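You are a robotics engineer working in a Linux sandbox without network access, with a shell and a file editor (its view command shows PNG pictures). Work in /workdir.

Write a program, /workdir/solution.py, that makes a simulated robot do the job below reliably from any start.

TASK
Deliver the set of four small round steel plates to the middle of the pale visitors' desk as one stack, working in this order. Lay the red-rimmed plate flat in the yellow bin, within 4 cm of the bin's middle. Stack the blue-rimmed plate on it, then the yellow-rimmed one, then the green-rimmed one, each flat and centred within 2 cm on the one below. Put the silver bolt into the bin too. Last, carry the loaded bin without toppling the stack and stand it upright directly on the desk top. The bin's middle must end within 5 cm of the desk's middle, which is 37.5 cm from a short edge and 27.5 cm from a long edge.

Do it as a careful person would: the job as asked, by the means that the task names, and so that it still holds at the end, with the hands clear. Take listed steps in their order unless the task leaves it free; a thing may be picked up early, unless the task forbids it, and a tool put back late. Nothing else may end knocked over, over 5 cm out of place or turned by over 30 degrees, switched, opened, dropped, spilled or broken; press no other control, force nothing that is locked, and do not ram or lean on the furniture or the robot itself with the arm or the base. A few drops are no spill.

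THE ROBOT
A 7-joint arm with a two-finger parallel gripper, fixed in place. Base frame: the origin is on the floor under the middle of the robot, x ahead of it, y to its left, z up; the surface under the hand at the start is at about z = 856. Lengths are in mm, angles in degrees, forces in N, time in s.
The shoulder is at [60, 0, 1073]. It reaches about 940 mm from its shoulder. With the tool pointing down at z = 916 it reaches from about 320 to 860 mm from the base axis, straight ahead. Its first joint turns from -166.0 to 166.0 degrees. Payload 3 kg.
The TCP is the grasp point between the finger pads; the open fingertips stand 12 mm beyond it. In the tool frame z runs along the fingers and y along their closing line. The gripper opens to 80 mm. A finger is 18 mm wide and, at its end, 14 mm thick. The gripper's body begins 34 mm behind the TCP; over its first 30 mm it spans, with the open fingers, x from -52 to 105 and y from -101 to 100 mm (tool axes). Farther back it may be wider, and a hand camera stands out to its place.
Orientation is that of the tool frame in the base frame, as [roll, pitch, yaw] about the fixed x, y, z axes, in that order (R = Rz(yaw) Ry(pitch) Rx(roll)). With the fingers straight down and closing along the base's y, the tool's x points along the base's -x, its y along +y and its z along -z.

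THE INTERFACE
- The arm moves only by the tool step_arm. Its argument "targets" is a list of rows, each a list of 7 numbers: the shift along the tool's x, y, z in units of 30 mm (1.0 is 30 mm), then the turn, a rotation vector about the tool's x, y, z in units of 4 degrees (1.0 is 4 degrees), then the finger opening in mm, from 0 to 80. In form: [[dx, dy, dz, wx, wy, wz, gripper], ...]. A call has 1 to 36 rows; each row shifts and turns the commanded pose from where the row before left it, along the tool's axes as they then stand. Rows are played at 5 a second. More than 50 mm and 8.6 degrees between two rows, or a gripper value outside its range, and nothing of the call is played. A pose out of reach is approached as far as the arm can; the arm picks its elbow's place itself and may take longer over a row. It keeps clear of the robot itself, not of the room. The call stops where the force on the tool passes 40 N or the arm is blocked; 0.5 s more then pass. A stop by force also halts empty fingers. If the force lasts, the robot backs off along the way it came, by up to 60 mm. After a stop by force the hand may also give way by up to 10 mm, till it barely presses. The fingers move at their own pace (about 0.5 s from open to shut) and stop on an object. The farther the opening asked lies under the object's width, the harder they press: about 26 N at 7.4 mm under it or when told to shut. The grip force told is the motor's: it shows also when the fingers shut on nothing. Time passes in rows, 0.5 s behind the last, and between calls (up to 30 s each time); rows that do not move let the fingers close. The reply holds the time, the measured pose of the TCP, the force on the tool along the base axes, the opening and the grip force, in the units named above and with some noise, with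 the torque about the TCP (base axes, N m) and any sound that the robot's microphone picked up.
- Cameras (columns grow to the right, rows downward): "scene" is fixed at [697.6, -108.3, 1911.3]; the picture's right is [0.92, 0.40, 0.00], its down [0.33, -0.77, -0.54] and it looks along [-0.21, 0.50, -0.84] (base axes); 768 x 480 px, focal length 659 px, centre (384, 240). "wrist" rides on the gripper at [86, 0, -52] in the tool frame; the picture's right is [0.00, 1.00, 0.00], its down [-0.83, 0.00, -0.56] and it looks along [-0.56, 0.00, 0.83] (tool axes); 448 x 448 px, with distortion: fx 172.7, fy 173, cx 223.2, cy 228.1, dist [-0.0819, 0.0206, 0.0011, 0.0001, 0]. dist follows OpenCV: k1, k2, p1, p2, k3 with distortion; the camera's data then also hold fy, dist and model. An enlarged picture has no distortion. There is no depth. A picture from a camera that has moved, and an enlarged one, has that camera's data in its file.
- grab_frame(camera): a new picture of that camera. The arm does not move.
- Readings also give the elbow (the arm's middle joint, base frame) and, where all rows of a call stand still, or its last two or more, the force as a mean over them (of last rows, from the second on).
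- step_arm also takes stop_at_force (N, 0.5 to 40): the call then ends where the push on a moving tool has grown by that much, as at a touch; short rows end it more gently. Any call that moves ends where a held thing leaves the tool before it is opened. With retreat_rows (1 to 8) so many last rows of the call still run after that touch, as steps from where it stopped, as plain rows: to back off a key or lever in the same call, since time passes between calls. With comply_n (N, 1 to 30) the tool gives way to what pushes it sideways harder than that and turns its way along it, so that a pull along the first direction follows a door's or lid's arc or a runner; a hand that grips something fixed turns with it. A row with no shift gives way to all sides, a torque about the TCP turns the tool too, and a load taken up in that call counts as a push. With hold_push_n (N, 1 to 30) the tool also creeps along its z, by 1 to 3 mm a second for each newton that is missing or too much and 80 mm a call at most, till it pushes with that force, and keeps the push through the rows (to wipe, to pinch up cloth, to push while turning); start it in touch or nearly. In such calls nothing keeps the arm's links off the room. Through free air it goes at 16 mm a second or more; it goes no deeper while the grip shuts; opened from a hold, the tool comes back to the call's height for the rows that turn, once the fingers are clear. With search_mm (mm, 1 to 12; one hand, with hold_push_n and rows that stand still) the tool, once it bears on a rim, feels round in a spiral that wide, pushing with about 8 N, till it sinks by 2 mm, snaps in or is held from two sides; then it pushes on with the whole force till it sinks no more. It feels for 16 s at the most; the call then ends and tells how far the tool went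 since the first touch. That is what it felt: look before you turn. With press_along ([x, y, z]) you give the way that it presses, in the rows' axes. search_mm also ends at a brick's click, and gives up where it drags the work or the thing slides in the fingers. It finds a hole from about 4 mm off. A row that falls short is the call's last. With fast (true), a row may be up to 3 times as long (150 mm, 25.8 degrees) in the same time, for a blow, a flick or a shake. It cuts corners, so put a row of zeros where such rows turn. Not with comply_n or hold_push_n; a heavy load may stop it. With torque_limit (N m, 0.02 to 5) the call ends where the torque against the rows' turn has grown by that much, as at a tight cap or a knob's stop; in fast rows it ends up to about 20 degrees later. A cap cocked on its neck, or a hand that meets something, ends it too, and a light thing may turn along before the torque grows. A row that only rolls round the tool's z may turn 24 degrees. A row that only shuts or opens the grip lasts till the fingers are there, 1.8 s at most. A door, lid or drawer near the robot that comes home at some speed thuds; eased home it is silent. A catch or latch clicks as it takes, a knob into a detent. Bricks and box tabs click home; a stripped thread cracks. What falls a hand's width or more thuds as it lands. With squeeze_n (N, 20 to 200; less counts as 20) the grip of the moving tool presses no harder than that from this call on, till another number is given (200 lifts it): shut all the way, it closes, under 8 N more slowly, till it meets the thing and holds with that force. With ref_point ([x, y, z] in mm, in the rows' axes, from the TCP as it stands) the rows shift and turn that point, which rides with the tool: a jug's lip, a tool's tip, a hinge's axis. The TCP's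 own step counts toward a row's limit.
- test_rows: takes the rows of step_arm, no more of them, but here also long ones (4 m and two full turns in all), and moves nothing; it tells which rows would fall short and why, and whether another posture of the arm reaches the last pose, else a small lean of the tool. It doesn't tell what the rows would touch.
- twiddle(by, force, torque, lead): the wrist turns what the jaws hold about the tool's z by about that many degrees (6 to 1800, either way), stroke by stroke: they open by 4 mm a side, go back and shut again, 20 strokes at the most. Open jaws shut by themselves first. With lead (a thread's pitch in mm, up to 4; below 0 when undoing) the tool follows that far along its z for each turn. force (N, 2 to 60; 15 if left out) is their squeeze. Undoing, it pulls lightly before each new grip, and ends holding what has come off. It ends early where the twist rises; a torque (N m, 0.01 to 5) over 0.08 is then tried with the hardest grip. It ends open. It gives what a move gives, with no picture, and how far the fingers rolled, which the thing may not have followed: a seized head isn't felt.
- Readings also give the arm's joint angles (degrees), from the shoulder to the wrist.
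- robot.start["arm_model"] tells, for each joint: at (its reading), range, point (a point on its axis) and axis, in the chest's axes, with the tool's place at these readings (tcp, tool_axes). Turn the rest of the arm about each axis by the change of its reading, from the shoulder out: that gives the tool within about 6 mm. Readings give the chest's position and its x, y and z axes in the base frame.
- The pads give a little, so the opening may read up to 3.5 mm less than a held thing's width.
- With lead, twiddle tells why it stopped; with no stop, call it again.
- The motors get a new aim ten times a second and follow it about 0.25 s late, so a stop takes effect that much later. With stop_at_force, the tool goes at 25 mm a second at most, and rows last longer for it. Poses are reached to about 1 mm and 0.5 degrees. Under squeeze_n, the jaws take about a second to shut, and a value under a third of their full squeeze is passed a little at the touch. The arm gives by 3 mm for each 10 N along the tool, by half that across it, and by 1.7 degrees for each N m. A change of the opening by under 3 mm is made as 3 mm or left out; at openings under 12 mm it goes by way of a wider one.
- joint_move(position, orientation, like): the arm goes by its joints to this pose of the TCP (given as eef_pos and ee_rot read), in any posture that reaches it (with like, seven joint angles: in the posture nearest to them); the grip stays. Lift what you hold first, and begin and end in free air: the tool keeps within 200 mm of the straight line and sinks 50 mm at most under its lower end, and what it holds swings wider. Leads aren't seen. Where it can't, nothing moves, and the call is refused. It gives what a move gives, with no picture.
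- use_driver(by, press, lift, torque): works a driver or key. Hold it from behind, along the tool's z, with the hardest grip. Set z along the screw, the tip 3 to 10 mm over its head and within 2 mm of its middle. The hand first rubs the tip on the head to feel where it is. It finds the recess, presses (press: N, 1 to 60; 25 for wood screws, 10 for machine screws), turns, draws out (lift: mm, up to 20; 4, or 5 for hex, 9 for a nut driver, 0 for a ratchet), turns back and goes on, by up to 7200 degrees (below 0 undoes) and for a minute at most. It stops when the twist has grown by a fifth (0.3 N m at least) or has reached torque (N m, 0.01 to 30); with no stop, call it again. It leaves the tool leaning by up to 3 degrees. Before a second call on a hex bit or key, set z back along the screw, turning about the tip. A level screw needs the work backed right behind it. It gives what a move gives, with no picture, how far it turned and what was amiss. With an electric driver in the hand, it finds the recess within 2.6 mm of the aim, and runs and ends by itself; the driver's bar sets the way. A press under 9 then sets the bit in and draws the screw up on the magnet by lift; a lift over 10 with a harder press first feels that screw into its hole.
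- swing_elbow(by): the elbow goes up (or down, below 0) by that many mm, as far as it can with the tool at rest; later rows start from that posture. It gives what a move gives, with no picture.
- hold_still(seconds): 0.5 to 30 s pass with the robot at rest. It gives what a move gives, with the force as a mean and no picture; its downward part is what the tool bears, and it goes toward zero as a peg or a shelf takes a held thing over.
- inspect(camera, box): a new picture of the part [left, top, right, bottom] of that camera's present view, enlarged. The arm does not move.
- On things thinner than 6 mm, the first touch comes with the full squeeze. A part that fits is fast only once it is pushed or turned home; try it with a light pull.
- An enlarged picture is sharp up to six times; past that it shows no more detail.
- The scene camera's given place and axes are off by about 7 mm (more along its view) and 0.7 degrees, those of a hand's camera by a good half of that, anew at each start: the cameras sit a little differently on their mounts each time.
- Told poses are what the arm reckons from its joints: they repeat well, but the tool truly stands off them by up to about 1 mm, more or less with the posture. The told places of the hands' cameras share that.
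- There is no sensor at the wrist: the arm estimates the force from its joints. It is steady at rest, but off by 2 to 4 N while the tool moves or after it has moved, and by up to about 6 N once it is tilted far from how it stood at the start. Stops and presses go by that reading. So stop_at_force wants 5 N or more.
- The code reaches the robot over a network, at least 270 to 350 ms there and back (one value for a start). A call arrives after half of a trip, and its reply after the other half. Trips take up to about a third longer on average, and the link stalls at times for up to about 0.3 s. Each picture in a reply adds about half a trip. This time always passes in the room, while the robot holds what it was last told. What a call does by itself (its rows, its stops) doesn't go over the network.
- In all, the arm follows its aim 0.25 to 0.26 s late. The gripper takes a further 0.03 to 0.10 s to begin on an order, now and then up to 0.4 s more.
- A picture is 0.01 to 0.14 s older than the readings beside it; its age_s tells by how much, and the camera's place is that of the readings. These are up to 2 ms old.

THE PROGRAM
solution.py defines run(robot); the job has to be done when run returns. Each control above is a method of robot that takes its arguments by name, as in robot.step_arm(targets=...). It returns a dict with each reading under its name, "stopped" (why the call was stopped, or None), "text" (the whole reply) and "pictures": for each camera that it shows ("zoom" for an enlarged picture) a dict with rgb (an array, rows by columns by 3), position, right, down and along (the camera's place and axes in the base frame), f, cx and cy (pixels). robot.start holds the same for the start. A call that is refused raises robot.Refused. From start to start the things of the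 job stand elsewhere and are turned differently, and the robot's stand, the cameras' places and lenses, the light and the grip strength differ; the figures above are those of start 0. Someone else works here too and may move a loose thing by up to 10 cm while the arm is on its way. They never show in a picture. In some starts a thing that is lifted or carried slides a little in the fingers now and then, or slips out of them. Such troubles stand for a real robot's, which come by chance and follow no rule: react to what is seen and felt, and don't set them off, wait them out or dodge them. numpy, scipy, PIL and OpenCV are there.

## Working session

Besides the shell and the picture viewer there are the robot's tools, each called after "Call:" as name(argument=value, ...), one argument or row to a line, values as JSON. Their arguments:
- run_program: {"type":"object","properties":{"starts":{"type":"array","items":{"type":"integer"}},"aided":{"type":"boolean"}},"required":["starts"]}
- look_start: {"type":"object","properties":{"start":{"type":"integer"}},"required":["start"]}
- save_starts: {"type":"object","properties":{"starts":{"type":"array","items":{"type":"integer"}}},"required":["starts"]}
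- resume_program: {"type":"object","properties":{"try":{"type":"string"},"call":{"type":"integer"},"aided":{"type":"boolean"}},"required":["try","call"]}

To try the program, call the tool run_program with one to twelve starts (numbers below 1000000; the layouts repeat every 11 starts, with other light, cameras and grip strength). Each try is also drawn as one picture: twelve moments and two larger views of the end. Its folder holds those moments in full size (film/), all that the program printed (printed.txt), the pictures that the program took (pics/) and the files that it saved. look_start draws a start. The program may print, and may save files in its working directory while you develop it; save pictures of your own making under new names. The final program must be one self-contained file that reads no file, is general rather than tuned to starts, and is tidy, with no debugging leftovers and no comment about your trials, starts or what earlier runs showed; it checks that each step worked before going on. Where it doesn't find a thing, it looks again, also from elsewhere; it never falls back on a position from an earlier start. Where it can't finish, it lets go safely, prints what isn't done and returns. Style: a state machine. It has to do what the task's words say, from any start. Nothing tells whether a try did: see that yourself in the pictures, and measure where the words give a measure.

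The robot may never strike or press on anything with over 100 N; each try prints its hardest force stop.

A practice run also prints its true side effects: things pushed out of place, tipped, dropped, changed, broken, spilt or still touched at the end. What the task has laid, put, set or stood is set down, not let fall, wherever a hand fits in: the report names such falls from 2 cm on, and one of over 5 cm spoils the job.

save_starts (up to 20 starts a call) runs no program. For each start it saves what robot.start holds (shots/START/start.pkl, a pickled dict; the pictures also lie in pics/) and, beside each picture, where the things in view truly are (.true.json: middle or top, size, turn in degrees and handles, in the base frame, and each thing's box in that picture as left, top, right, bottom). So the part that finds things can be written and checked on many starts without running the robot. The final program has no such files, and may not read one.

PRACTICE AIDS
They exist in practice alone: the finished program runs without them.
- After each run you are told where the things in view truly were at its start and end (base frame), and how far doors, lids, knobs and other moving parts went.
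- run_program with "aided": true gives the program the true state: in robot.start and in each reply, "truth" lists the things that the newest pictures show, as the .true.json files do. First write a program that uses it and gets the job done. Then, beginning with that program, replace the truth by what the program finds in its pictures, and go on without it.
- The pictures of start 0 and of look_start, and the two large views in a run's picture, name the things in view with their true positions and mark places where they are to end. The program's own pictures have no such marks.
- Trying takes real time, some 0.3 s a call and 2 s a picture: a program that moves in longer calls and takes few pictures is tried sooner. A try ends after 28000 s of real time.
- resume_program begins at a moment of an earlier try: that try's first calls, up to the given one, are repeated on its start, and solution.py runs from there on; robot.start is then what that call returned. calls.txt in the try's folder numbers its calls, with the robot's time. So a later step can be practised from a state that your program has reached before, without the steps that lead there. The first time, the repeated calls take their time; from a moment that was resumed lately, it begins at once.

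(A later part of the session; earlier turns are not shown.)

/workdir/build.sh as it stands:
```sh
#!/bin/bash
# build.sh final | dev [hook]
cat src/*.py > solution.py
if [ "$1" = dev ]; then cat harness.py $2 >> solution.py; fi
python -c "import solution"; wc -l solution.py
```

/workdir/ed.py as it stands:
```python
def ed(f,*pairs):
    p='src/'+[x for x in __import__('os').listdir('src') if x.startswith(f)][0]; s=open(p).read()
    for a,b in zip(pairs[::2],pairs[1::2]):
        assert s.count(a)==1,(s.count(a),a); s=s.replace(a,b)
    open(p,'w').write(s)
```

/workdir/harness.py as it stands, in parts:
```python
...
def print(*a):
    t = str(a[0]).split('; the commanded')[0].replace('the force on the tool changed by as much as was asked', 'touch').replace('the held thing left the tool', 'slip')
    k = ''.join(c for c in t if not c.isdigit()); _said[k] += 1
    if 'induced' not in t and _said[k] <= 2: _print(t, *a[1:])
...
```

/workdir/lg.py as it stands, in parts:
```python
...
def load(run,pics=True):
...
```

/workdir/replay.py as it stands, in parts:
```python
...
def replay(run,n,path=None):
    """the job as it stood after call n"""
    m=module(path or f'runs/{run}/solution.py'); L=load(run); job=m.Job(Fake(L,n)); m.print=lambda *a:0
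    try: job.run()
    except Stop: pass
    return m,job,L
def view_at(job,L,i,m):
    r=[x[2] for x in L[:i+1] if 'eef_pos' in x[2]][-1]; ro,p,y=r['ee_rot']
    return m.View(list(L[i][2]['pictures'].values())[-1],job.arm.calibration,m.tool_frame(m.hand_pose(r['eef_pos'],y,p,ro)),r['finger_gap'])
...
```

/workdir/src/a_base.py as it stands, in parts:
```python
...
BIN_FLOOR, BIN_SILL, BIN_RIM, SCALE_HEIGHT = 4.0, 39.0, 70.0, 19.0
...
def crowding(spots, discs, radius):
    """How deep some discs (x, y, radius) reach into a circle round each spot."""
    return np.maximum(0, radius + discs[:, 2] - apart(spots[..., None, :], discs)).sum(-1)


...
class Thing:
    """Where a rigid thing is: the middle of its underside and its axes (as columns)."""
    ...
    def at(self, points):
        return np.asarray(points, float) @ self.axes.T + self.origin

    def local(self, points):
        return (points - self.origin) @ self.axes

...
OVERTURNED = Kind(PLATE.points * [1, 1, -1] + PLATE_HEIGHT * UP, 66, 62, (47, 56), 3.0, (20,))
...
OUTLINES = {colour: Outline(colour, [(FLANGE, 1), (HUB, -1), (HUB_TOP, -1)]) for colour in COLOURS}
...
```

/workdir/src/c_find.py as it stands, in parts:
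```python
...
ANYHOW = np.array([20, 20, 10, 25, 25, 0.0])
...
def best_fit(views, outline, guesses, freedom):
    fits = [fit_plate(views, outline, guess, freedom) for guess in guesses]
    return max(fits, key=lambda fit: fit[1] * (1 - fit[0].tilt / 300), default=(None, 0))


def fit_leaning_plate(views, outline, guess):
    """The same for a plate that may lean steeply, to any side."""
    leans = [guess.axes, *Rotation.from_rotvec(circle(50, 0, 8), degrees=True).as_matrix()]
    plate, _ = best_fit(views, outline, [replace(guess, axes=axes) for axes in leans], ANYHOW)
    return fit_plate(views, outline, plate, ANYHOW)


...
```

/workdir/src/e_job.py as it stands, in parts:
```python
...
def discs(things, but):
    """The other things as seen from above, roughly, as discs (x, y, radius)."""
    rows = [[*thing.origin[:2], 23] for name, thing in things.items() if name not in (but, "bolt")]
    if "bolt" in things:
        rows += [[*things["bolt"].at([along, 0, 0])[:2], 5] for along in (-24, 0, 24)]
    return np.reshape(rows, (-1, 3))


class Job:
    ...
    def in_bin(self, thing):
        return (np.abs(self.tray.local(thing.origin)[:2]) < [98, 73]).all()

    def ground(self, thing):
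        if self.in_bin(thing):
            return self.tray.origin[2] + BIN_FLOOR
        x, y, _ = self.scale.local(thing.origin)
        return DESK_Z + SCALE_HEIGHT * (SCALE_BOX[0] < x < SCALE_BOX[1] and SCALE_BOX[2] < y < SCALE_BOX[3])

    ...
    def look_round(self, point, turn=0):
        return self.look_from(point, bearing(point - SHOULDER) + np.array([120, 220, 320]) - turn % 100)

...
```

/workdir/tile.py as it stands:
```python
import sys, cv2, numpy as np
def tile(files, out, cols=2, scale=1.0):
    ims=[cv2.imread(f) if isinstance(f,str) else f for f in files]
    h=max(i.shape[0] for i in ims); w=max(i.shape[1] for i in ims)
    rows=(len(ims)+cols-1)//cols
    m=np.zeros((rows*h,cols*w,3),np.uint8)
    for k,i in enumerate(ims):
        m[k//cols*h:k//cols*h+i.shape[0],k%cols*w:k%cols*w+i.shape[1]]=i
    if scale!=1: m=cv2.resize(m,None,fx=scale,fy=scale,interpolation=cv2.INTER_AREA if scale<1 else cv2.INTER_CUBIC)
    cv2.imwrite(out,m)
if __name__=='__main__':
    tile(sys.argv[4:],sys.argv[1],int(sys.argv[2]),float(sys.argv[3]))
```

```bash
cd /workdir; grep -v "fit_bin\|best_fit\|fit_bolt" runs/037_start32/notes.txt | head -24 | cut -c1-170; echo ...;  grep -v "fit_bin\|best_fit\|fit_bolt" runs/037_start32/notes.txt | grep -A34 DROP | cut -c1-170; python - <<'EOF'
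import pickle, numpy as np
L=pickle.load(open('runs/037_start32/log.pkl','rb'))
for i,(t,kw,r) in enumerate(L[:32]):
    if t.startswith('step'): print(i,t,len(kw['targets']),np.round(r['eef_pos']),np.round(r['ee_rot']),np.round(r['joint angles']),np.round(r['force']),r['finger_gap'],(r['stopped'] or '')[:60])
    else: print(i,t,[ (x['name'][:6],x['centre']) for x in r.get('truth',[]) if x['name'] in('stop disc','potted plant') and x['centre'][1]>540])
EOF
```

```text
   0.0 call 0 find_desk desk pose [332, 175, 1209, 180, 0, 180] gap 79.9
   0.0 call 0 survey desk pose [332, 175, 1209, 180, 0, 180] gap 79.9
    bolt_guesses [[418.0, 524.0, 856.0], [547.0, 692.0, 856.0], [413.0, 494.0, 856.0], [426.0, 553.0, 856.0]]
  25.5 call 11 inspect desk pose [399, 496, 1056, 180, 0, 236] gap 79.9
  34.6 call 17 decide desk pose [620, 307, 1056, 180, 0, 226] gap 79.9
  34.6 call 17 approach red pose [620, 307, 1056, 180, 0, 226] gap 79.9
  42.7 call 21 approach red pose [358, 633, 937, 180, 12, 335] gap 54.0
  51.6 call 28 grip red pose [296, 557, 893, 180, 32, 315] gap 54.0
  TROUBLE stopped in row 3: the force on the tool changed by as much as was asked; the commanded pose now lies on the row's line, as far along as the tool got at [297, 55
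  53.7 call 29 recover red pose [297, 557, 890, 180, 32, 315] gap 54.0
  55.7 call 30 search red pose [296, 559, 1057, 180, 32, 315] gap 54.0
    fit_leaning_plate ('red', 3, ([296.7, 557.3, 855.8], 0, 0.6), 180.0)
    fit_leaning_plate ('red', 3, ([294.2, 728.5, 918.1], 0, 11.8), 105.0)
    fit_leaning_plate ('red', 3, ([268.3, 711.2, 914.5], -21, 53.1), 62.0)
    fit_leaning_plate ('red', 3, ([296.7, 557.2, 855.8], 0, 0.3), 187.0)
  89.0 call 49 inspect red pose [328, 573, 1056, 180, 0, 387] gap 79.9
 104.2 call 56 decide red pose [620, 308, 1057, 180, 0, 226] gap 79.9
 104.2 call 56 approach red pose [620, 308, 1057, 180, 0, 226] gap 79.9
 115.1 call 62 grip red pose [296, 557, 892, 180, 32, 316] gap 54.0
 119.0 call 64 carry red pose [297, 558, 880, 180, 32, 315] gap 36.2
 123.9 call 65 set_down red pose [561, 541, 910, 180, 32, 315] gap 36.2
 128.2 call 67 inspect red pose [563, 542, 879, 180, 32, 315] gap 48.2
 140.9 call 74 decide red pose [619, 308, 1056, 180, 0, 226] gap 79.9
 140.9 call 74 approach red pose [619, 308, 1056, 180, 0, 226] gap 79.9
...
  DROP yellow@-108 -> s-23,15,9/0 s-24,14,21/0 s-114,10,24/72 s-214,17,-13/0
  TROUBLE induced at [615, 301, 1032, 180, 0, 135]
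 218.9 call 122 recover yellow pose [615, 301, 1032, 180, 0, 135] gap 0.0
 221.2 call 124 search yellow pose [615, 301, 1056, 180, 0, 135] gap 12.1
    fit_leaning_plate ('yellow', 3, ([644.5, 332.5, 893.8], -8, 17.1), 28.0)
    fit_leaning_plate ('yellow', 3, ([618.6, 230.3, 895.3], 0, 34.7), 40.0)
    fit_leaning_plate ('yellow', 3, ([637.5, 335.7, 888.0], -9, 34.2), 24.0)
    fit_leaning_plate ('yellow', 3, ([622.9, 240.3, 891.0], -23, 63.1), 56.0)
    fit_leaning_plate ('bright', 3, ([642.9, 332.2, 884.1], 4, 15.1), 43.5)
    fit_leaning_plate ('bright', 3, ([523.9, 196.2, 859.6], 0, 40.3), 31.5)
    fit_leaning_plate ('bright', 3, ([732.7, 440.1, 930.7], -4, 25.5), 60.0)
    fit_leaning_plate ('bright', 3, ([709.5, 448.6, 913.8], -35, 81.9), 46.5)
    fit_leaning_plate ('yellow', 4, ([655.7, 317.4, 876.5], 0, 21.7), 35.0)
    fit_leaning_plate ('yellow', 4, ([625.1, 341.9, 909.6], -1, 27.1), 32.0)
    fit_leaning_plate ('yellow', 4, ([616.0, 235.5, 889.3], -26, 29.6), 49.0)
    fit_leaning_plate ('yellow', 3, ([622.6, 239.8, 890.5], -21, 61.2), 52.0)
    fit_leaning_plate ('bright', 4, ([536.4, 709.5, 845.3], 0, 13.3), 103.5)
    fit_leaning_plate ('bright', 4, ([448.9, 111.5, 929.0], 2, 43.9), 58.5)
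    fit_leaning_plate ('bright', 4, ([521.7, 207.3, 864.0], 23, 41.0), 39.0)
    fit_leaning_plate ('bright', 3, ([532.0, 704.6, 856.0], 0, 16.8), 46.5)
    fit_leaning_plate ('bright', 3, ([444.2, 97.4, 946.2], 10, 46.8), 30.0)
    fit_leaning_plate ('yellow', 3, ([650.0, 325.1, 888.5], 2, 30.9), 21.0)
    fit_leaning_plate ('yellow', 3, ([639.5, 338.4, 889.0], 22, 34.0), 25.0)
    fit_leaning_plate ('yellow', 3, ([618.6, 239.4, 893.4], -16, 53.0), 61.0)
    fit_leaning_plate ('yellow', 3, ([621.9, 238.7, 890.6], -18, 57.5), 50.0)
    fit_leaning_plate ('bright', 3, ([775.0, 462.7, 916.0], 0, 4.9), 54.0)
    fit_leaning_plate ('bright', 3, ([810.0, 340.4, 914.6], -10, 41.9), 27.0)
    fit_leaning_plate ('bright', 3, ([511.7, 213.2, 861.0], 0, 39.0), 34.5)
    fit_leaning_plate ('bright', 3, ([743.3, 461.2, 941.1], -31, 53.7), 91.5)
 386.5 call 214 inspect yellow pose [709, 402, 1056, 180, 0, 353] gap 79.7
 398.6 call 220 decide yellow pose [620, 308, 1057, 180, 0, 225] gap 79.7
 398.6 call 220 approach yellow pose [620, 308, 1057, 180, 0, 225] gap 79.7
 398.6 call 220 drag yellow pose [620, 308, 1057, 180, 0, 225] gap 79.7
  TROUBLE there is no room for the hand at [620, 308, 1057, 180, 0, 225]
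 398.6 call 220 recover yellow pose [620, 308, 1057, 180, 0, 225] gap 79.7
0 start [('stop d', [356.0, 632.0, 862.0])]
1 step_arm:survey_desk 6 [ 417.  419. 1197.] [-180.    0. -154.] [ 32.  -2.  18. 103.   1.  80.  23.] [2. 0. 1.] 79.9 
2 grab_frame:survey_desk [('stop d', [356.0, 632.0, 862.0]), ('potted', [245.0, 600.0, 933.0])]
3 step_arm:survey_desk 13 [ 574.  353. 1156.] [180. -10. -64.] [ 24.  13.  16.  90. -13.  81. -74.] [ 1. -0. -0.] 79.9 
4 grab_frame:survey_desk [('stop d', [356.0, 632.0, 862.0])]
5 step_arm:survey_desk 10 [ 578.  499. 1116.] [-180.  -25.   -4.] [  29.   22.   23.   88.  -33.   59. -112.] [ 1.  0. -0.] 79.9 
6 grab_frame:survey_desk [('stop d', [356.0, 632.0, 862.0]), ('potted', [245.0, 600.0, 933.0])]
7 step_arm:survey_desk 30 [ 406.  535. 1176.] [-180.   -0.  146.] [52. 14.  6. 84. -1. 82. 92.] [ 1. -0.  1.] 79.9 
8 grab_frame:survey_desk [('stop d', [356.0, 632.0, 862.0]), ('potted', [245.0, 600.0, 933.0])]
9 step_arm:survey_desk 12 [ 399.  496. 1056.] [-180.    0. -124.] [ 44.  10.  13. 108.  -3.  62.   1.] [2. 1. 2.] 79.9 
10 grab_frame:survey_desk [('stop d', [356.0, 632.0, 862.0]), ('potted', [245.0, 600.0, 933.0])]
11 inspect:survey_desk [('stop d', [356.0, 632.0, 862.0]), ('potted', [245.0, 600.0, 933.0])]
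12 step_arm:inspect_desk 13 [ 620.  357. 1056.] [-180.   -0.  135.] [39. 21. -8. 92.  3. 67. 76.] [1. 1. 1.] 79.9 
13 grab_frame:inspect_desk [('stop d', [356.0, 632.0, 862.0])]
14 inspect:inspect_desk [('stop d', [356.0, 632.0, 862.0])]
15 step_arm:inspect_desk 12 [ 620.  307. 1056.] [-180.    0. -134.] [ 27.  16.   2.  99.  -1.  64. -16.] [1. 1. 1.] 79.9 
16 grab_frame:inspect_desk [('stop d', [356.0, 632.0, 862.0])]
17 inspect:inspect_desk [('stop d', [356.0, 632.0, 862.0])]
18 step_arm:approach_red 16 [ 357.  634. 1056.] [180.  12. -25.] [ 42.  31.  26.  81.  -1.  71. -90.] [0. 0. 1.] 79.9 
19 grab_frame:approach_red [('stop d', [356.0, 632.0, 862.0]), ('potted', [245.0, 600.0, 933.0])]
20 step_arm:approach_red 3 [358. 633. 937.] [180.  12. -25.] [ 42.  37.  25.  89.  -3.  57. -91.] [ 1. -0.  2.] 54.0 
21 grab_frame:approach_red [('stop d', [296.0, 556.0, 862.0]), ('potted', [245.0, 600.0, 933.0])]
22 step_arm:approach_red 4 [ 358.  632. 1056.] [-180.   12.  -25.] [ 41.  31.  27.  81.  -2.  71. -90.] [1. 0. 1.] 54.0 
23 step_arm:approach_red 6 [ 300.  562. 1055.] [-180.   32.  -45.] [ 28.  10.  34. 115.  33.  52. -94.] [ 1. -0.  1.] 79.9 
24 grab_frame:approach_red [('stop d', [296.0, 556.0, 862.0]), ('potted', [245.0, 600.0, 933.0])]
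25 step_arm:approach_red 3 [297. 557. 939.] [180.  32. -45.] [  29.   20.   34.  120.   32.   38. -100.] [ 0. -0.  2.] 54.0 
26 grab_frame:approach_red [('stop d', [296.0, 556.0, 862.0]), ('potted', [245.0, 600.0, 933.0])]
27 step_arm:approach_red 3 [296. 557. 893.] [180.  32. -45.] [  32.   26.   32.  120.   33.   33. -103.] [0. 0. 3.] 54.0 
28 grab_frame:approach_red [('stop d', [296.0, 556.0, 862.0]), ('potted', [245.0, 600.0, 933.0])]
29 step_arm:grip_red 4 [297. 557. 890.] [-180.   32.  -45.] [  31.   26.   32.  120.   34.   33. -104.] [ 0. -0.  2.] 54.0 stopped in row 3: the force on the tool changed by as much a
30 step_arm:recover_red 6 [ 296.  559. 1057.] [180.  32. -45.] [ 28.   9.  34. 115.  33.  53. -93.] [-0. -0.  2.] 54.0 
31 step_arm:search_red 21 [ 261.  553. 1056.] [ 180.   -0. -173.] [ 41.   9.  30. 111.  -5.  62.  66.] [1. 1. 1.] 79.9 
```

View /workdir/runs/037_start32/film.png

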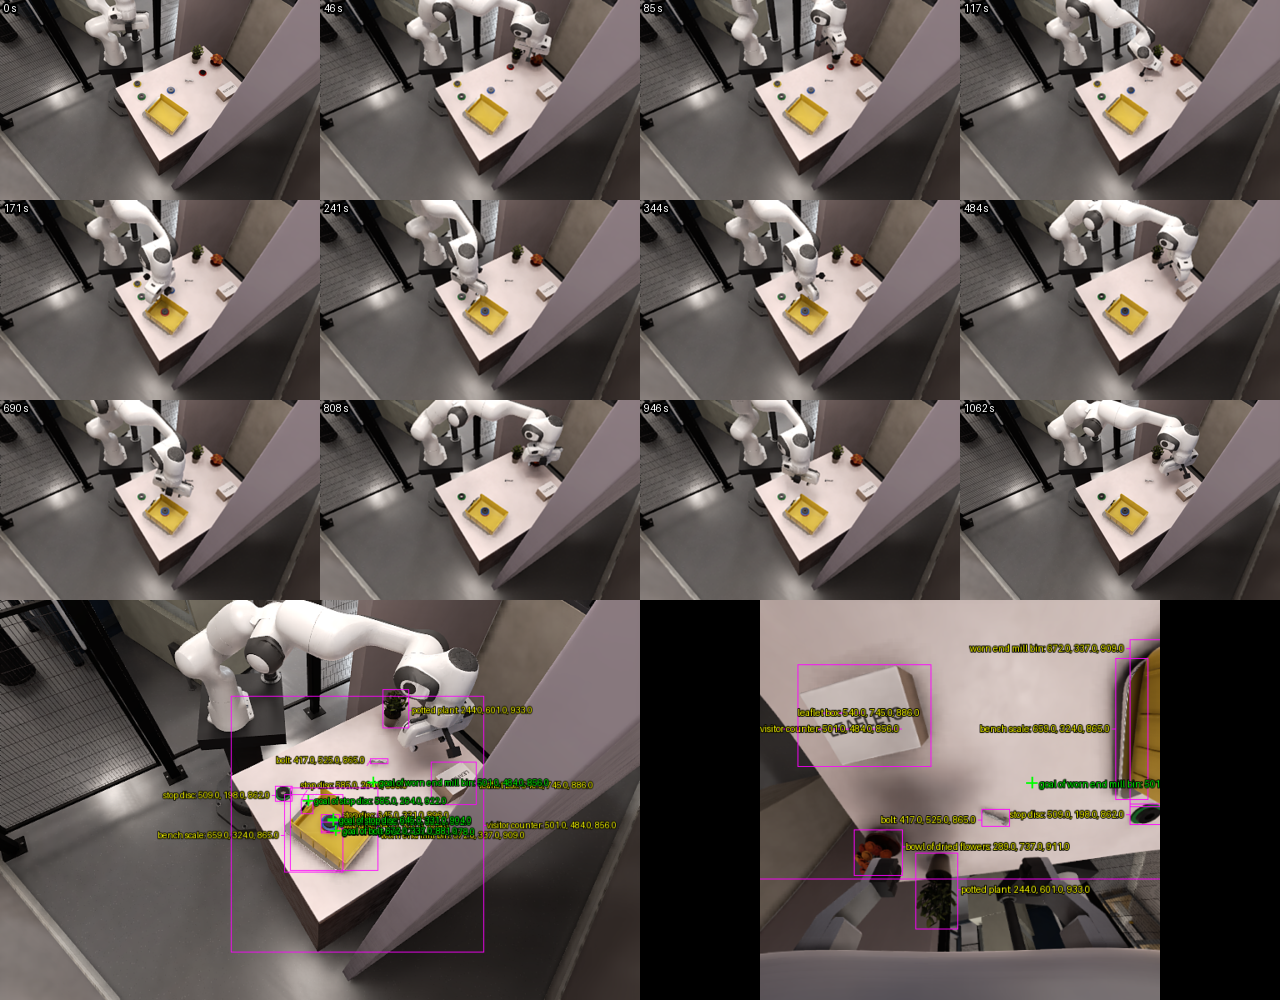

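```bash
cd /workdir; cat > /tmp/y.py <<'EOF'
import sys; sys.path.insert(0,'/workdir')
import numpy as np, replay as R, time
from lg import load
run='037_start32'
m,job,L=R.replay(run,108)
print(job.tray.origin, job.tray.yaw)
idx=[i for i,(t,k,r) in enumerate(L) if 'pictures' in r and 124<=i<=345 and t.endswith('search_yellow')]
print([(i,L[i][0][:4]) for i in idx][:40])
T=[t for t in L[idx[0]][2]['truth'] if t['name']=='stop disc']; print([(t['centre'],t['tilt']) for t in T])
wh=[i for i in idx if L[i][0].startswith('grab')][:3]; zo=[i for i in idx if L[i][0].startswith('insp')][:3]
W=[R.view_at(job,L,i,m) for i in wh]; Z=[R.view_at(job,L,i,m) for i in zo]
for y in (-30,-10,10,30):
    g=m.Thing(job.tray.at([-108,y,22]),np.eye(3)); t=time.time()
    p,s=m.fit_leaning_plate(W,m.OUTLINES['yellow'],g); p2,s2=m.fit_leaning_plate(Z,m.OUTLINES['yellow'],p)
    print(y,job.tray.local(p.origin),round(p.tilt),s,'|',job.tray.local(p2.origin),round(p2.tilt),s2,round(time.time()-t,1))
print(wh,zo)
EOF
python /tmp/y.py; python lg.py 037_start32 124-134 3 0.9
```

```text
[672.4 337.6 875. ] 45.124302779986934
[(125, 'step'), (126, 'grab'), (127, 'insp'), (128, 'step'), (129, 'grab'), (130, 'insp'), (131, 'step'), (132, 'grab'), (133, 'insp'), (134, 'step'), (135, 'grab'), (136, 'insp'), (137, 'step'), (138, 'grab'), (139, 'insp'), (140, 'step'), (141, 'grab'), (142, 'insp'), (143, 'step'), (144, 'grab'), (145, 'insp'), (146, 'step'), (147, 'grab'), (148, 'insp'), (149, 'step'), (150, 'grab'), (151, 'insp'), (152, 'step'), (153, 'grab'), (154, 'step'), (155, 'grab'), (156, 'step'), (157, 'grab'), (158, 'step'), (159, 'grab'), (160, 'step'), (161, 'grab'), (162, 'insp'), (163, 'step'), (164, 'grab')]
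[([645.0, 332.0, 884.0], 0), ([645.0, 331.0, 896.0], 0), ([585.0, 264.0, 899.0], 72), ([509.0, 198.0, 862.0], 0)]
-30 [-103.7  -34.8   19.2] 62 58.0 | [-103.6  -34.    21.6] 65 28.0 0.8
-10 [-106.2   -3.8   17.6] 51 40.0 | [-104.2    6.2   17.2] 61 53.0 0.5
10 [-109.4   11.4   20.9] 50 67.0 | [-106.5   12.2   19.9] 58 83.0 0.5
30 [-110.6   27.2   10.9] 31 39.0 | [-104.3   30.6   14.7] 61 39.0 0.5
[126, 129, 132] [127, 130, 133]
```

View /tmp/t.png

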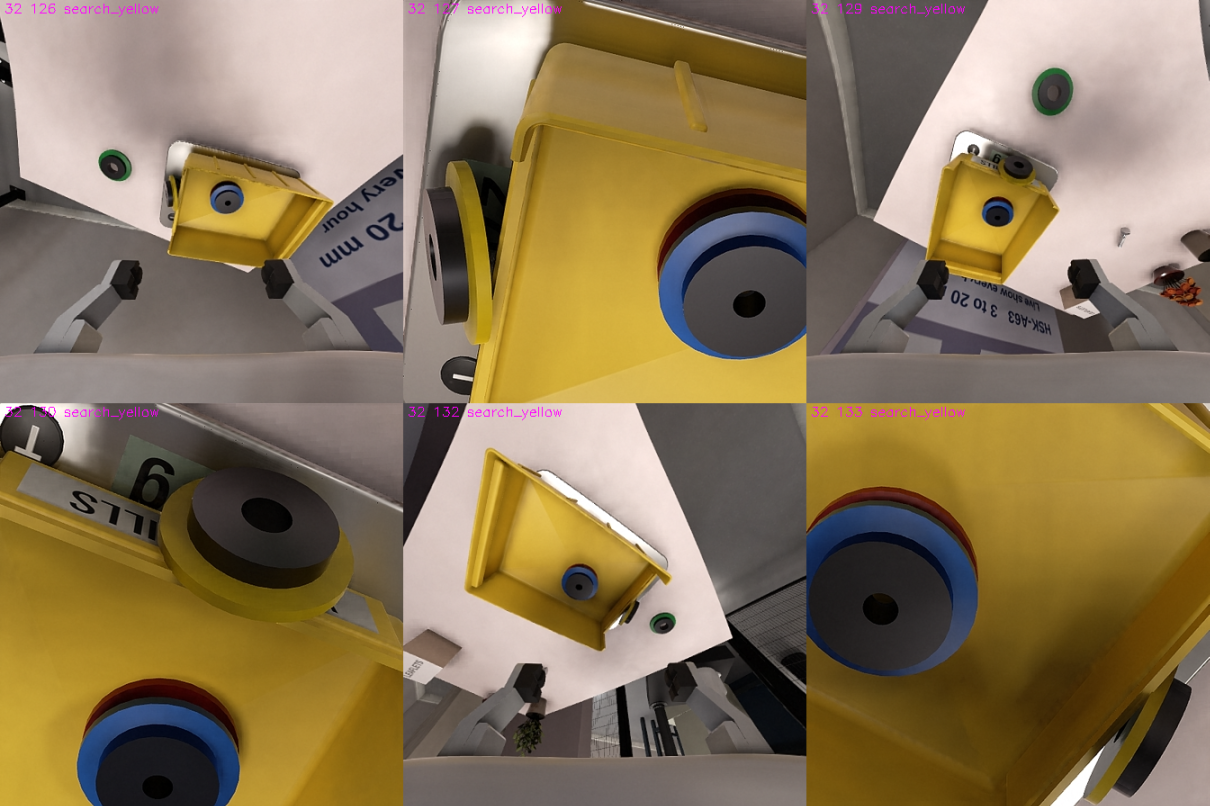

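```bash
cd /workdir; python - <<'EOF'
from ed import ed
ed('a', '''HANDLES = (''', '''PROPS = [(-108, y, 22) for y in range(-40, 41, 10)]   # where a plate can stand on its rim against the low wall
HANDLES = (''')
ed('e', '''        others = discs(self.things, self.name)
        for kind, outline in''', '''        others = discs(self.things, self.name)
        steep = self.tray.axes @ Rotation.from_euler("y", -68, degrees=True).as_matrix()
        propped = [Thing(place, steep) for place in self.tray.at(PROPS)]
        for kind, outline in''',
'''            fits = [fit_leaning_plate(views, outline, guess) for guess in guesses]
            for plate, support in sorted(fits, key=lambda fit: -fit[1]):
                if support < 40 or kind is OVERTURNED and crowding(plate.origin, others, 2) > 0:
                    continue
                plate, support = fit_leaning_plate(self.look_round(plate.origin)[1], outline, plate)
                if support >= 70:
''', '''            fits = [fit_leaning_plate(views, outline, guess) for guess in guesses]
            fits.append(best_fit(views, outline, propped, ANYHOW))
            for plate, support in sorted(fits, key=lambda fit: -fit[1]):
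                if support < 40 or self.afloat(plate) or kind is OVERTURNED and crowding(plate.origin, others, 2) > 0:
                    continue
                plate, support = fit_leaning_plate(self.look_round(plate.origin)[1], outline, plate)
                if support >= 70 and not self.afloat(plate):
''',
'''    def stack(self):
''', '''    def afloat(self, plate):
        """Whether a measured plate is higher than any could rest."""
        return plate.origin[2] - self.ground(plate) > (BIN_RIM if self.in_bin(plate) else BIN_SILL + 8)

    def stack(self):
''')
EOF
./build.sh dev hook_drop.py; cat >> /tmp/y.py <<'EOF'
from scipy.spatial.transform import Rotation
steep = job.tray.axes @ Rotation.from_euler("y", -68, degrees=True).as_matrix()
propped=[m.Thing(job.tray.at([-108,y,22]),steep) for y in range(-40,41,10)]
for o in (m.OUTLINES['yellow'], m.BACK):
    t=time.time(); p,s=m.best_fit(W,o,propped,m.ANYHOW); p2,s2=m.fit_leaning_plate(Z,o,p)
    print(job.tray.local(p.origin),round(p.tilt),s,'|',job.tray.local(p2.origin),round(p2.tilt),s2,round(time.time()-t,1))
EOF
python /tmp/y.py | tail -2
```

```text
1540 solution.py
[-108.2   11.2   23. ] 68 104.0 | [-107.1   11.5   22. ] 71 108.0 0.5
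[-106.3    3.5   22.1] 67 111.0 | [-105.9    4.8   21.1] 70 91.5 0.7
```

```bash
cd /workdir; sed -i "s/^DROPS = .*/DROPS = ('yellow',)/; s/^ZONE = .*/ZONE = (-112, -103)/" hook_drop.py; ./build.sh dev hook_drop.py
```

```text
1540 solution.py
```

Call:
run_program(
  starts=[32,36,37,39,41,42],
  aided=true,
)

```text
start 32: the program ran to its end; ended at 788 s after 415 calls; force stops 0; side effects: none; picture: runs/038_start32/film.png
truly, at the start (base frame, mm): stop disc middle [356.0, 632.0, 862.0], turned 59.0 degrees; mill bin top [672.0, 337.0, 879.0], turned -45.0 degrees; stop disc middle [479.0, 391.0, 862.0], turned -97.0 degrees; stop disc middle [407.0, 175.0, 862.0], turned 128.0 degrees; stop disc middle [509.0, 198.0, 862.0], turned -51.0 degrees; bolt middle [417.0, 525.0, 865.0], turned 79.0 degrees; worn end mill bin middle [672.0, 337.0, 910.0], turned -45.0 degrees; visitor counter top [501.0, 484.0, 856.0], turned -64.0 degrees
truly, at the end (base frame, mm): stop disc middle [489.0, 490.0, 866.0], turned 83.0 degrees; mill bin top [505.0, 486.0, 860.0], turned -37.0 degrees; stop disc middle [488.0, 490.0, 878.0], turned -71.0 degrees; stop disc middle [487.0, 491.0, 890.0], turned 121.0 degrees; stop disc middle [487.0, 491.0, 902.0], turned -59.0 degrees; bolt middle [495.0, 429.0, 869.0], turned 132.0 degrees; worn end mill bin middle [505.0, 486.0, 891.0], turned -37.0 degrees; visitor counter top [501.0, 484.0, 856.0], turned -64.0 degrees; potted plant middle [245.0, 600.0, 933.0], turned -45.0 degrees; bench scale middle [659.0, 324.0, 865.0], turned -45.0 degrees; bench scale tare button middle [637.0, 224.0, 875.0], slid to -0.0 (shut 0.0, open 2.0); leaflet box middle [540.0, 745.0, 886.0], turned -64.0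 degrees; bowl of dried flowers middle [289.0, 737.0, 911.0], turned -45.0 degrees
truly, parts that move: bench scale tare button slides from 0 (shut) to 2 (open) mm: 0.2 at the start, -0 to 1.8 on the way, -0 at the end
yellow@-106 -> s-23,17,9/0 s-22,17,21/0 s-87,21,29/70 s-214,17,-13/0
Done: the loaded bin stands at the desk's middle.
785 s _red _red _blu ?yel ~yel ?yel ~yel ?yel ~yel ?yel ~yel ?yel _yel _yel _gre _bol

start 36: the program ran to its end; ended at 689 s after 387 calls; force stops 0; side effects: none; picture: runs/038_start36/film.png
truly, at the start (base frame, mm): stop disc middle [391.0, 353.0, 862.0], turned -22.0 degrees; mill bin top [750.0, 329.0, 879.0], turned -45.0 degrees; stop disc middle [482.0, 589.0, 862.0], turned 117.0 degrees; stop disc middle [499.0, 419.0, 862.0], turned -17.0 degrees; stop disc middle [464.0, 173.0, 862.0], turned -36.0 degrees; bolt middle [605.0, 419.0, 865.0], turned -131.0 degrees; worn end mill bin middle [751.0, 329.0, 910.0], turned -45.0 degrees; visitor counter top [537.0, 519.0, 856.0], turned -64.0 degrees
truly, at the end (base frame, mm): stop disc middle [513.0, 520.0, 866.0], turned -16.0 degrees; mill bin top [541.0, 522.0, 860.0], turned -50.0 degrees; stop disc middle [514.0, 520.0, 878.0], turned 116.0 degrees; stop disc middle [514.0, 521.0, 890.0], turned -26.0 degrees; stop disc middle [514.0, 522.0, 902.0], turned -46.0 degrees; bolt middle [518.0, 463.0, 869.0], turned 129.0 degrees; worn end mill bin middle [541.0, 522.0, 891.0], turned -50.0 degrees; visitor counter top [537.0, 519.0, 856.0], turned -64.0 degrees; potted plant middle [323.0, 592.0, 933.0], turned -45.0 degrees; bowl of dried flowers middle [367.0, 729.0, 911.0], turned -45.0 degrees; leaflet box middle [575.0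, 780.0, 886.0], turned -64.0 degrees; bench scale middle [738.0, 316.0, 865.0], turned -45.0 degrees; bench scale tare button middle [716.0, 216.0, 875.0], slid to -0.0 (shut 0.0, open 2.0)
truly, parts that move: bench scale tare button slides from 0 (shut) to 2 (open) mm: 0.2 at the start, -0 to 1.8 on the way, -0 at the end
yellow@-107 -> s-27,18,9/0 s-25,18,21/0 s-81,18,27/52 b-40,167,-10/0
Done: the loaded bin stands at the desk's middle.
686 s _red _blu ?yel ~yel ?yel ~yel ?yel ~yel ?yel _yel _yel _blu _blu ~red ?red _red _blu _yel _gre _bol

start 37: the program ran to its end; ended at 731 s after 398 calls; force stops 0; side effects: none; picture: runs/038_start37/film.png
truly, at the start (base frame, mm): stop disc middle [535.0, 456.0, 862.0], turned -110.0 degrees; mill bin top [669.0, 294.0, 879.0], turned -45.0 degrees; stop disc middle [470.0, 333.0, 862.0], turned 100.0 degrees; stop disc middle [351.0, 348.0, 862.0], turned 3.0 degrees; stop disc middle [470.0, 172.0, 862.0], turned -94.0 degrees; bolt middle [684.0, 489.0, 865.0], turned 77.0 degrees; worn end mill bin middle [669.0, 295.0, 910.0], turned -45.0 degrees; visitor counter top [501.0, 484.0, 856.0], turned -64.0 degrees; bench scale tare button middle [634.0, 182.0, 875.0], slid to 0.2 (shut 0.0, open 2.0)
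truly, at the end (base frame, mm): stop disc middle [484.0, 487.0, 866.0], turned -109.0 degrees; mill bin top [507.0, 487.0, 860.0], turned -44.0 degrees; stop disc middle [482.0, 486.0, 878.0], turned 103.0 degrees; stop disc middle [482.0, 487.0, 890.0], turned 23.0 degrees; stop disc middle [481.0, 489.0, 902.0], turned -95.0 degrees; bolt middle [488.0, 427.0, 869.0], turned 134.0 degrees; worn end mill bin middle [507.0, 487.0, 891.0], turned -44.0 degrees; visitor counter top [501.0, 484.0, 856.0], turned -64.0 degrees; potted plant middle [242.0, 556.0, 933.0], turned -45.0 degrees; bench scale middle [656.0, 281.0, 865.0], turned -45.0 degrees; bowl of dried flowers middle [286.0, 694.0, 911.0], turned -45.0 degrees; leaflet box middle [540.0, 745.0, 886.0], turned -64.0 degrees; bench scale tare button middle [634.0, 182.0, 875.0], slid to -0.0 (shut 0.0, open 2.0)
truly, parts that move: bench scale tare button slides from 0 (shut) to 2 (open) mm: 0.2 at the start, -0 to 2 on the way, -0 at the end
yellow@-106 -> s-22,16,9/0 s-22,18,21/0 s-73,14,25/41 b148,127,-10/0
carry (yellow): stopped in row 5: slip
carry (yellow): stopped in row 7: slip
carry (bolt): stopped in row 5: slip
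carry (bolt): stopped in row 6: slip
Done: the loaded bin stands at the desk's middle.
728 s _red _blu ?yel ~yel ?yel ~yel ?yel ?yel ?yel _yel _yel _gre ?bol _bol ?bol ?bol _bol

start 39: the program ran to its end; ended at 620 s after 319 calls; force stops 0; side effects: none; picture: runs/038_start39/film.png
truly, at the start (base frame, mm): stop disc middle [270.0, 317.0, 862.0], turned -131.0 degrees; mill bin top [631.0, 256.0, 879.0], turned -45.0 degrees; stop disc middle [404.0, 612.0, 862.0], turned -63.0 degrees; stop disc middle [423.0, 91.0, 862.0], turned -69.0 degrees; stop disc middle [387.0, 289.0, 862.0], turned -44.0 degrees; bolt middle [692.0, 531.0, 865.0], turned -115.0 degrees; worn end mill bin middle [631.0, 257.0, 910.0], turned -45.0 degrees; visitor counter top [466.0, 448.0, 856.0], turned -64.0 degrees; bench scale tare button middle [596.0, 144.0, 875.0], slid to 0.2 (shut 0.0, open 2.0)
truly, at the end (base frame, mm): stop disc middle [448.0, 448.0, 866.0], turned -135.0 degrees; mill bin top [471.0, 450.0, 860.0], turned -38.0 degrees; stop disc middle [447.0, 446.0, 878.0], turned -117.0 degrees; stop disc middle [448.0, 445.0, 890.0], turned -61.0 degrees; stop disc middle [447.0, 444.0, 902.0], turned -44.0 degrees; bolt middle [461.0, 387.0, 869.0], turned -39.0 degrees; worn end mill bin middle [471.0, 450.0, 891.0], turned -38.0 degrees; potted plant middle [204.0, 518.0, 933.0], turned -45.0 degrees; bench scale middle [618.0, 243.0, 865.0], turned -45.0 degrees; bowl of dried flowers middle [248.0, 656.0, 911.0], turned -45.0 degrees; leaflet box middle [504.0, 709.0, 886.0], turned -64.0 degrees
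truly, parts that move: bench scale tare button slides from 0 (shut) to 2 (open) mm: 0.2 at the start, -0 to 1.9 on the way, -0 at the end
yellow@-103 -> s-23,18,9/0 s-24,17,21/0 s-83,9,28/61 s-149,197,-13/0
grip (yellow): the fingers are 0 mm apart
Done: the loaded bin stands at the desk's middle.
617 s _red _blu ?yel ~yel ?yel ?yel ~yel ?yel ~yel ?yel _yel _yel _gre _bol _bol

start 41: the program ran to its end; ended at 572 s after 318 calls; force stops 0; side effects: none; picture: runs/038_start41/film.png
truly, at the start (base frame, mm): stop disc middle [515.0, 320.0, 862.0], turned -85.0 degrees; mill bin top [756.0, 253.0, 879.0], turned -45.0 degrees; stop disc middle [612.0, 561.0, 862.0], turned -145.0 degrees; stop disc middle [401.0, 248.0, 862.0], turned -24.0 degrees; stop disc middle [581.0, 172.0, 862.0], turned -78.0 degrees; bolt middle [707.0, 567.0, 865.0], turned 153.0 degrees; worn end mill bin middle [756.0, 253.0, 910.0], turned -45.0 degrees; visitor counter top [537.0, 448.0, 856.0], turned -64.0 degrees; potted plant middle [329.0, 515.0, 933.0], turned -45.0 degrees; bowl of dried flowers middle [373.0, 653.0, 911.0], turned -45.0 degrees
truly, at the end (base frame, mm): stop disc middle [515.0, 456.0, 866.0], turned -81.0 degrees; mill bin top [541.0, 451.0, 860.0], turned -50.0 degrees; stop disc middle [512.0, 456.0, 878.0], turned -118.0 degrees; stop disc middle [511.0, 457.0, 890.0], turned -37.0 degrees; stop disc middle [510.0, 459.0, 902.0], turned -128.0 degrees; bolt middle [519.0, 394.0, 869.0], turned 128.0 degrees; worn end mill bin middle [541.0, 451.0, 891.0], turned -50.0 degrees; visitor counter top [537.0, 448.0, 856.0], turned -64.0 degrees; potted plant middle [329.0, 515.0, 933.0], turned -45.0 degrees; bowl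 of dried flowers middle [373.0, 653.0, 911.0], turned -45.0 degrees; leaflet box middle [575.0, 709.0, 886.0], turned -64.0 degrees; bench scale middle [743.0, 240.0, 865.0], turned -45.0 degrees; bench scale tare button middle [721.0, 140.0, 875.0], slid to -0.0 (shut 0.0, open 2.0)
truly, parts that move: bench scale tare button slides from 0 (shut) to 2 (open) mm: 0.2 at the start, -0 to 2 on the way, -0 at the end
yellow@-109 -> s-22,16,9/0 s-23,16,21/0 s-63,16,21/31 s-179,66,-13/0
Done: the loaded bin stands at the desk's middle.
570 s _red _blu ?yel ~yel ?yel ?blu _blu ~yel ?yel _yel _blu _yel _gre _bol _bol

start 42: the program ran to its end; ended at 329 s after 184 calls; force stops 0; side effects: none; picture: runs/038_start42/film.png
truly, at the start (base frame, mm): stop disc middle [582.0, 564.0, 862.0], turned -107.0 degrees; mill bin top [728.0, 352.0, 879.0], turned -45.0 degrees; stop disc middle [435.0, 518.0, 862.0], turned 132.0 degrees; stop disc middle [420.0, 222.0, 862.0], turned -63.0 degrees; stop disc middle [396.0, 338.0, 862.0], turned 72.0 degrees; bolt middle [514.0, 616.0, 865.0], turned 105.0 degrees; worn end mill bin middle [728.0, 352.0, 910.0], turned -45.0 degrees; visitor counter top [501.0, 554.0, 856.0], turned -64.0 degrees; potted plant middle [301.0, 614.0, 933.0], turned -45.0 degrees
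truly, at the end (base frame, mm): stop disc middle [475.0, 557.0, 866.0], turned -119.0 degrees; mill bin top [503.0, 557.0, 860.0], turned -50.0 degrees; stop disc middle [475.0, 558.0, 878.0], turned 98.0 degrees; stop disc middle [475.0, 559.0, 890.0], turned -73.0 degrees; stop disc middle [476.0, 560.0, 902.0], turned 63.0 degrees; bolt middle [479.0, 501.0, 869.0], turned 128.0 degrees; worn end mill bin middle [503.0, 557.0, 891.0], turned -50.0 degrees; visitor counter top [501.0, 554.0, 856.0], turned -64.0 degrees; potted plant middle [301.0, 614.0, 933.0], turned -45.0 degrees; bowl of dried flowers middle [344.0, 752.0, 911.0], turned -45.0 degrees; leaflet box middle [540.0, 816.0, 886.0], turned -64.0 degrees; bench scale middle [715.0, 339.0, 865.0], turned -45.0 degrees; bench scale tare button middle [693.0, 239.0, 875.0], slid to -0.0 (shut 0.0, open 2.0)
truly, parts that move: bench scale tare button slides from 0 (shut) to 2 (open) mm: 0.2 at the start, -0 to 2 on the way, -0 at the end
yellow@-111 -> s-22,15,9/0 s-22,17,21/0 s-113,15,24/64
Done: the loaded bin stands at the desk's middle.
326 s _red _blu ?yel _yel _yel _gre _bol
```

```bash
cd /workdir; ./build.sh final; awk 'length > 120 {print FNR": "length}' solution.py; grep -n -i "truth\|open(\|pickle\|debug\|trial\|start [0-9]\|TODO\|import " solution.py; grep -n "#" solution.py | cut -c1-140; grep -n -B3 "^# ---" solution.py | cut -c1-60 | head -50; cp solution.py final_v1.py
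```

```text
1460 solution.py
6:import contextlib
7:import copy
8:import itertools
9:from collections import Counter, deque
10:from dataclasses import dataclass, replace
11:from enum import Enum
13:import cv2
14:import numpy as np
15:from scipy import ndimage
16:from scipy.spatial.transform import Rotation
22:HUES = {"red": (0, 28), "blue": (218, 35), "yellow": (50, 28), "green": (135, 40)}   # middle and spread
23:TONES = {"pale": 0.6, "bright": 0.25}   # least on the light side of a border
32:# ---------------------------------------------------------------- geometry
114:# ---------------------------------------------------------------- shapes
121:    lowest: float = -1.0   # borders below this height of the thing aren't trusted
122:    weight: float = 1.0    # of an edge that is borne out, where there are few
128:    points: np.ndarray   # its surface
129:    opening: float       # of the fingers, on the way to it
130:    release: float       # of the fingers, to let it go
131:    widths: tuple        # between which the fingers stop on a good grip
132:    tips: float          # height of the fingertips over its underside
133:    stages: tuple        # heights that the hand comes down to, each after a new look
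143:# The bin's x runs from its low front wall to its rear wall, which has a lip on the inside.
148:SCALE_BOX = (-128, 92, -85, 85, -SCALE_HEIGHT, 0)   # under the bin, as that first stands
149:STACK_PLACE = (-23, 16, BIN_FLOOR)   # near the middle, where the hand fits between the walls
150:BAYS = [(x, y, BIN_FLOOR) for x in (-28, -42) for y in range(-39, 40, 13)]   # where the hand can take a plate
151:PORCH = (-175, 12, 0)                # before the low wall
152:PROPS = [(-108, y, 22) for y in range(-40, 41, 10)]   # where a plate can stand on its rim against the low wall
153:HANDLES = ((-18, 73, 55), (12, 73, 55), (-48, 73, 55))   # on the wall next to the stack; the first is in balance
155:# To right an overturned plate: the hand's lean and the height of the flange's middle, lying and then standing.
159:RIMS = {colour: Outline(colour, [(FLANGE, 1)]) for colour in COLOURS}   # all that shows of a covered plate
160:BACK = Outline("bright", [(OVERTURNED.points[:len(FLANGE)], -1)], weight=1.5)   # an overturned plate is bare steel
169:# The hand as boxes in the tool frame.
189:# ---------------------------------------------------------------- pictures
403:# ---------------------------------------------------------------- finding things
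600:# ---------------------------------------------------------------- the arm
767:# ---------------------------------------------------------------- planning
838:# ---------------------------------------------------------------- the job
869:    # x, y and height from the desk's middle, yaw from the desk's, and pitch
871:    MOST_VISITS = 30   # of one state for one thing
876:        self.things = {}       # where the plates and the bolt were last known to be
878:        self.unsure = []       # which of them have to be looked for
879:        self.laid = []         # which of them have been set down in their places
880:        self.fallen = set()    # what has slipped from the hand; it is taken up again wherever it lies
881:        self.missed = set()    # plates in the bin that the fingers failed to take as they lie
882:        self.dragged = Counter()   # since the last good grip
883:        self.name = "desk"     # what is being worked on
885:        self.blocked = False   # the held thing didn't get to its place
886:        self.lean = 0          # of the hand on the thing
887:        self.aim = None        # the pose to grip at or to let go at
888:        self.target = None     # where the held thing is to lie
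889:        self.handles = deque(HANDLES)   # the first is used, till it turns out to be barred
890:        self.handle = None     # where the bin is held
906:    # ---- what is known
968:    # ---- looking
1038:    # ---- choosing poses
1133:    # ---- the states
29-UP = np.array([0.0, 0.0, 1.0])
30-
31-
32:# -------------------------------------------------------
--
111-        return self.tilt < 1
112-
113-
114:# ------------------------------------------------------
--
186-    return np.vstack([PALM, CAMERA, *map(finger_boxes, g
187-
188-
189:# ------------------------------------------------------
--
400-    return grid[tuple(cell)].copy(), yaw, scores.max() *
401-
402-
403:# ------------------------------------------------------
--
597-    return voxels[solid & ~ndimage.binary_erosion(solid)
598-
599-
600:# ------------------------------------------------------
--
764-        return [whole, self.view(reply["pictures"]["zoom
765-
766-
767:# ------------------------------------------------------
--
835-        return along(min([start, goal], bent(start, entr
836-
837-
838:# ------------------------------------------------------
```

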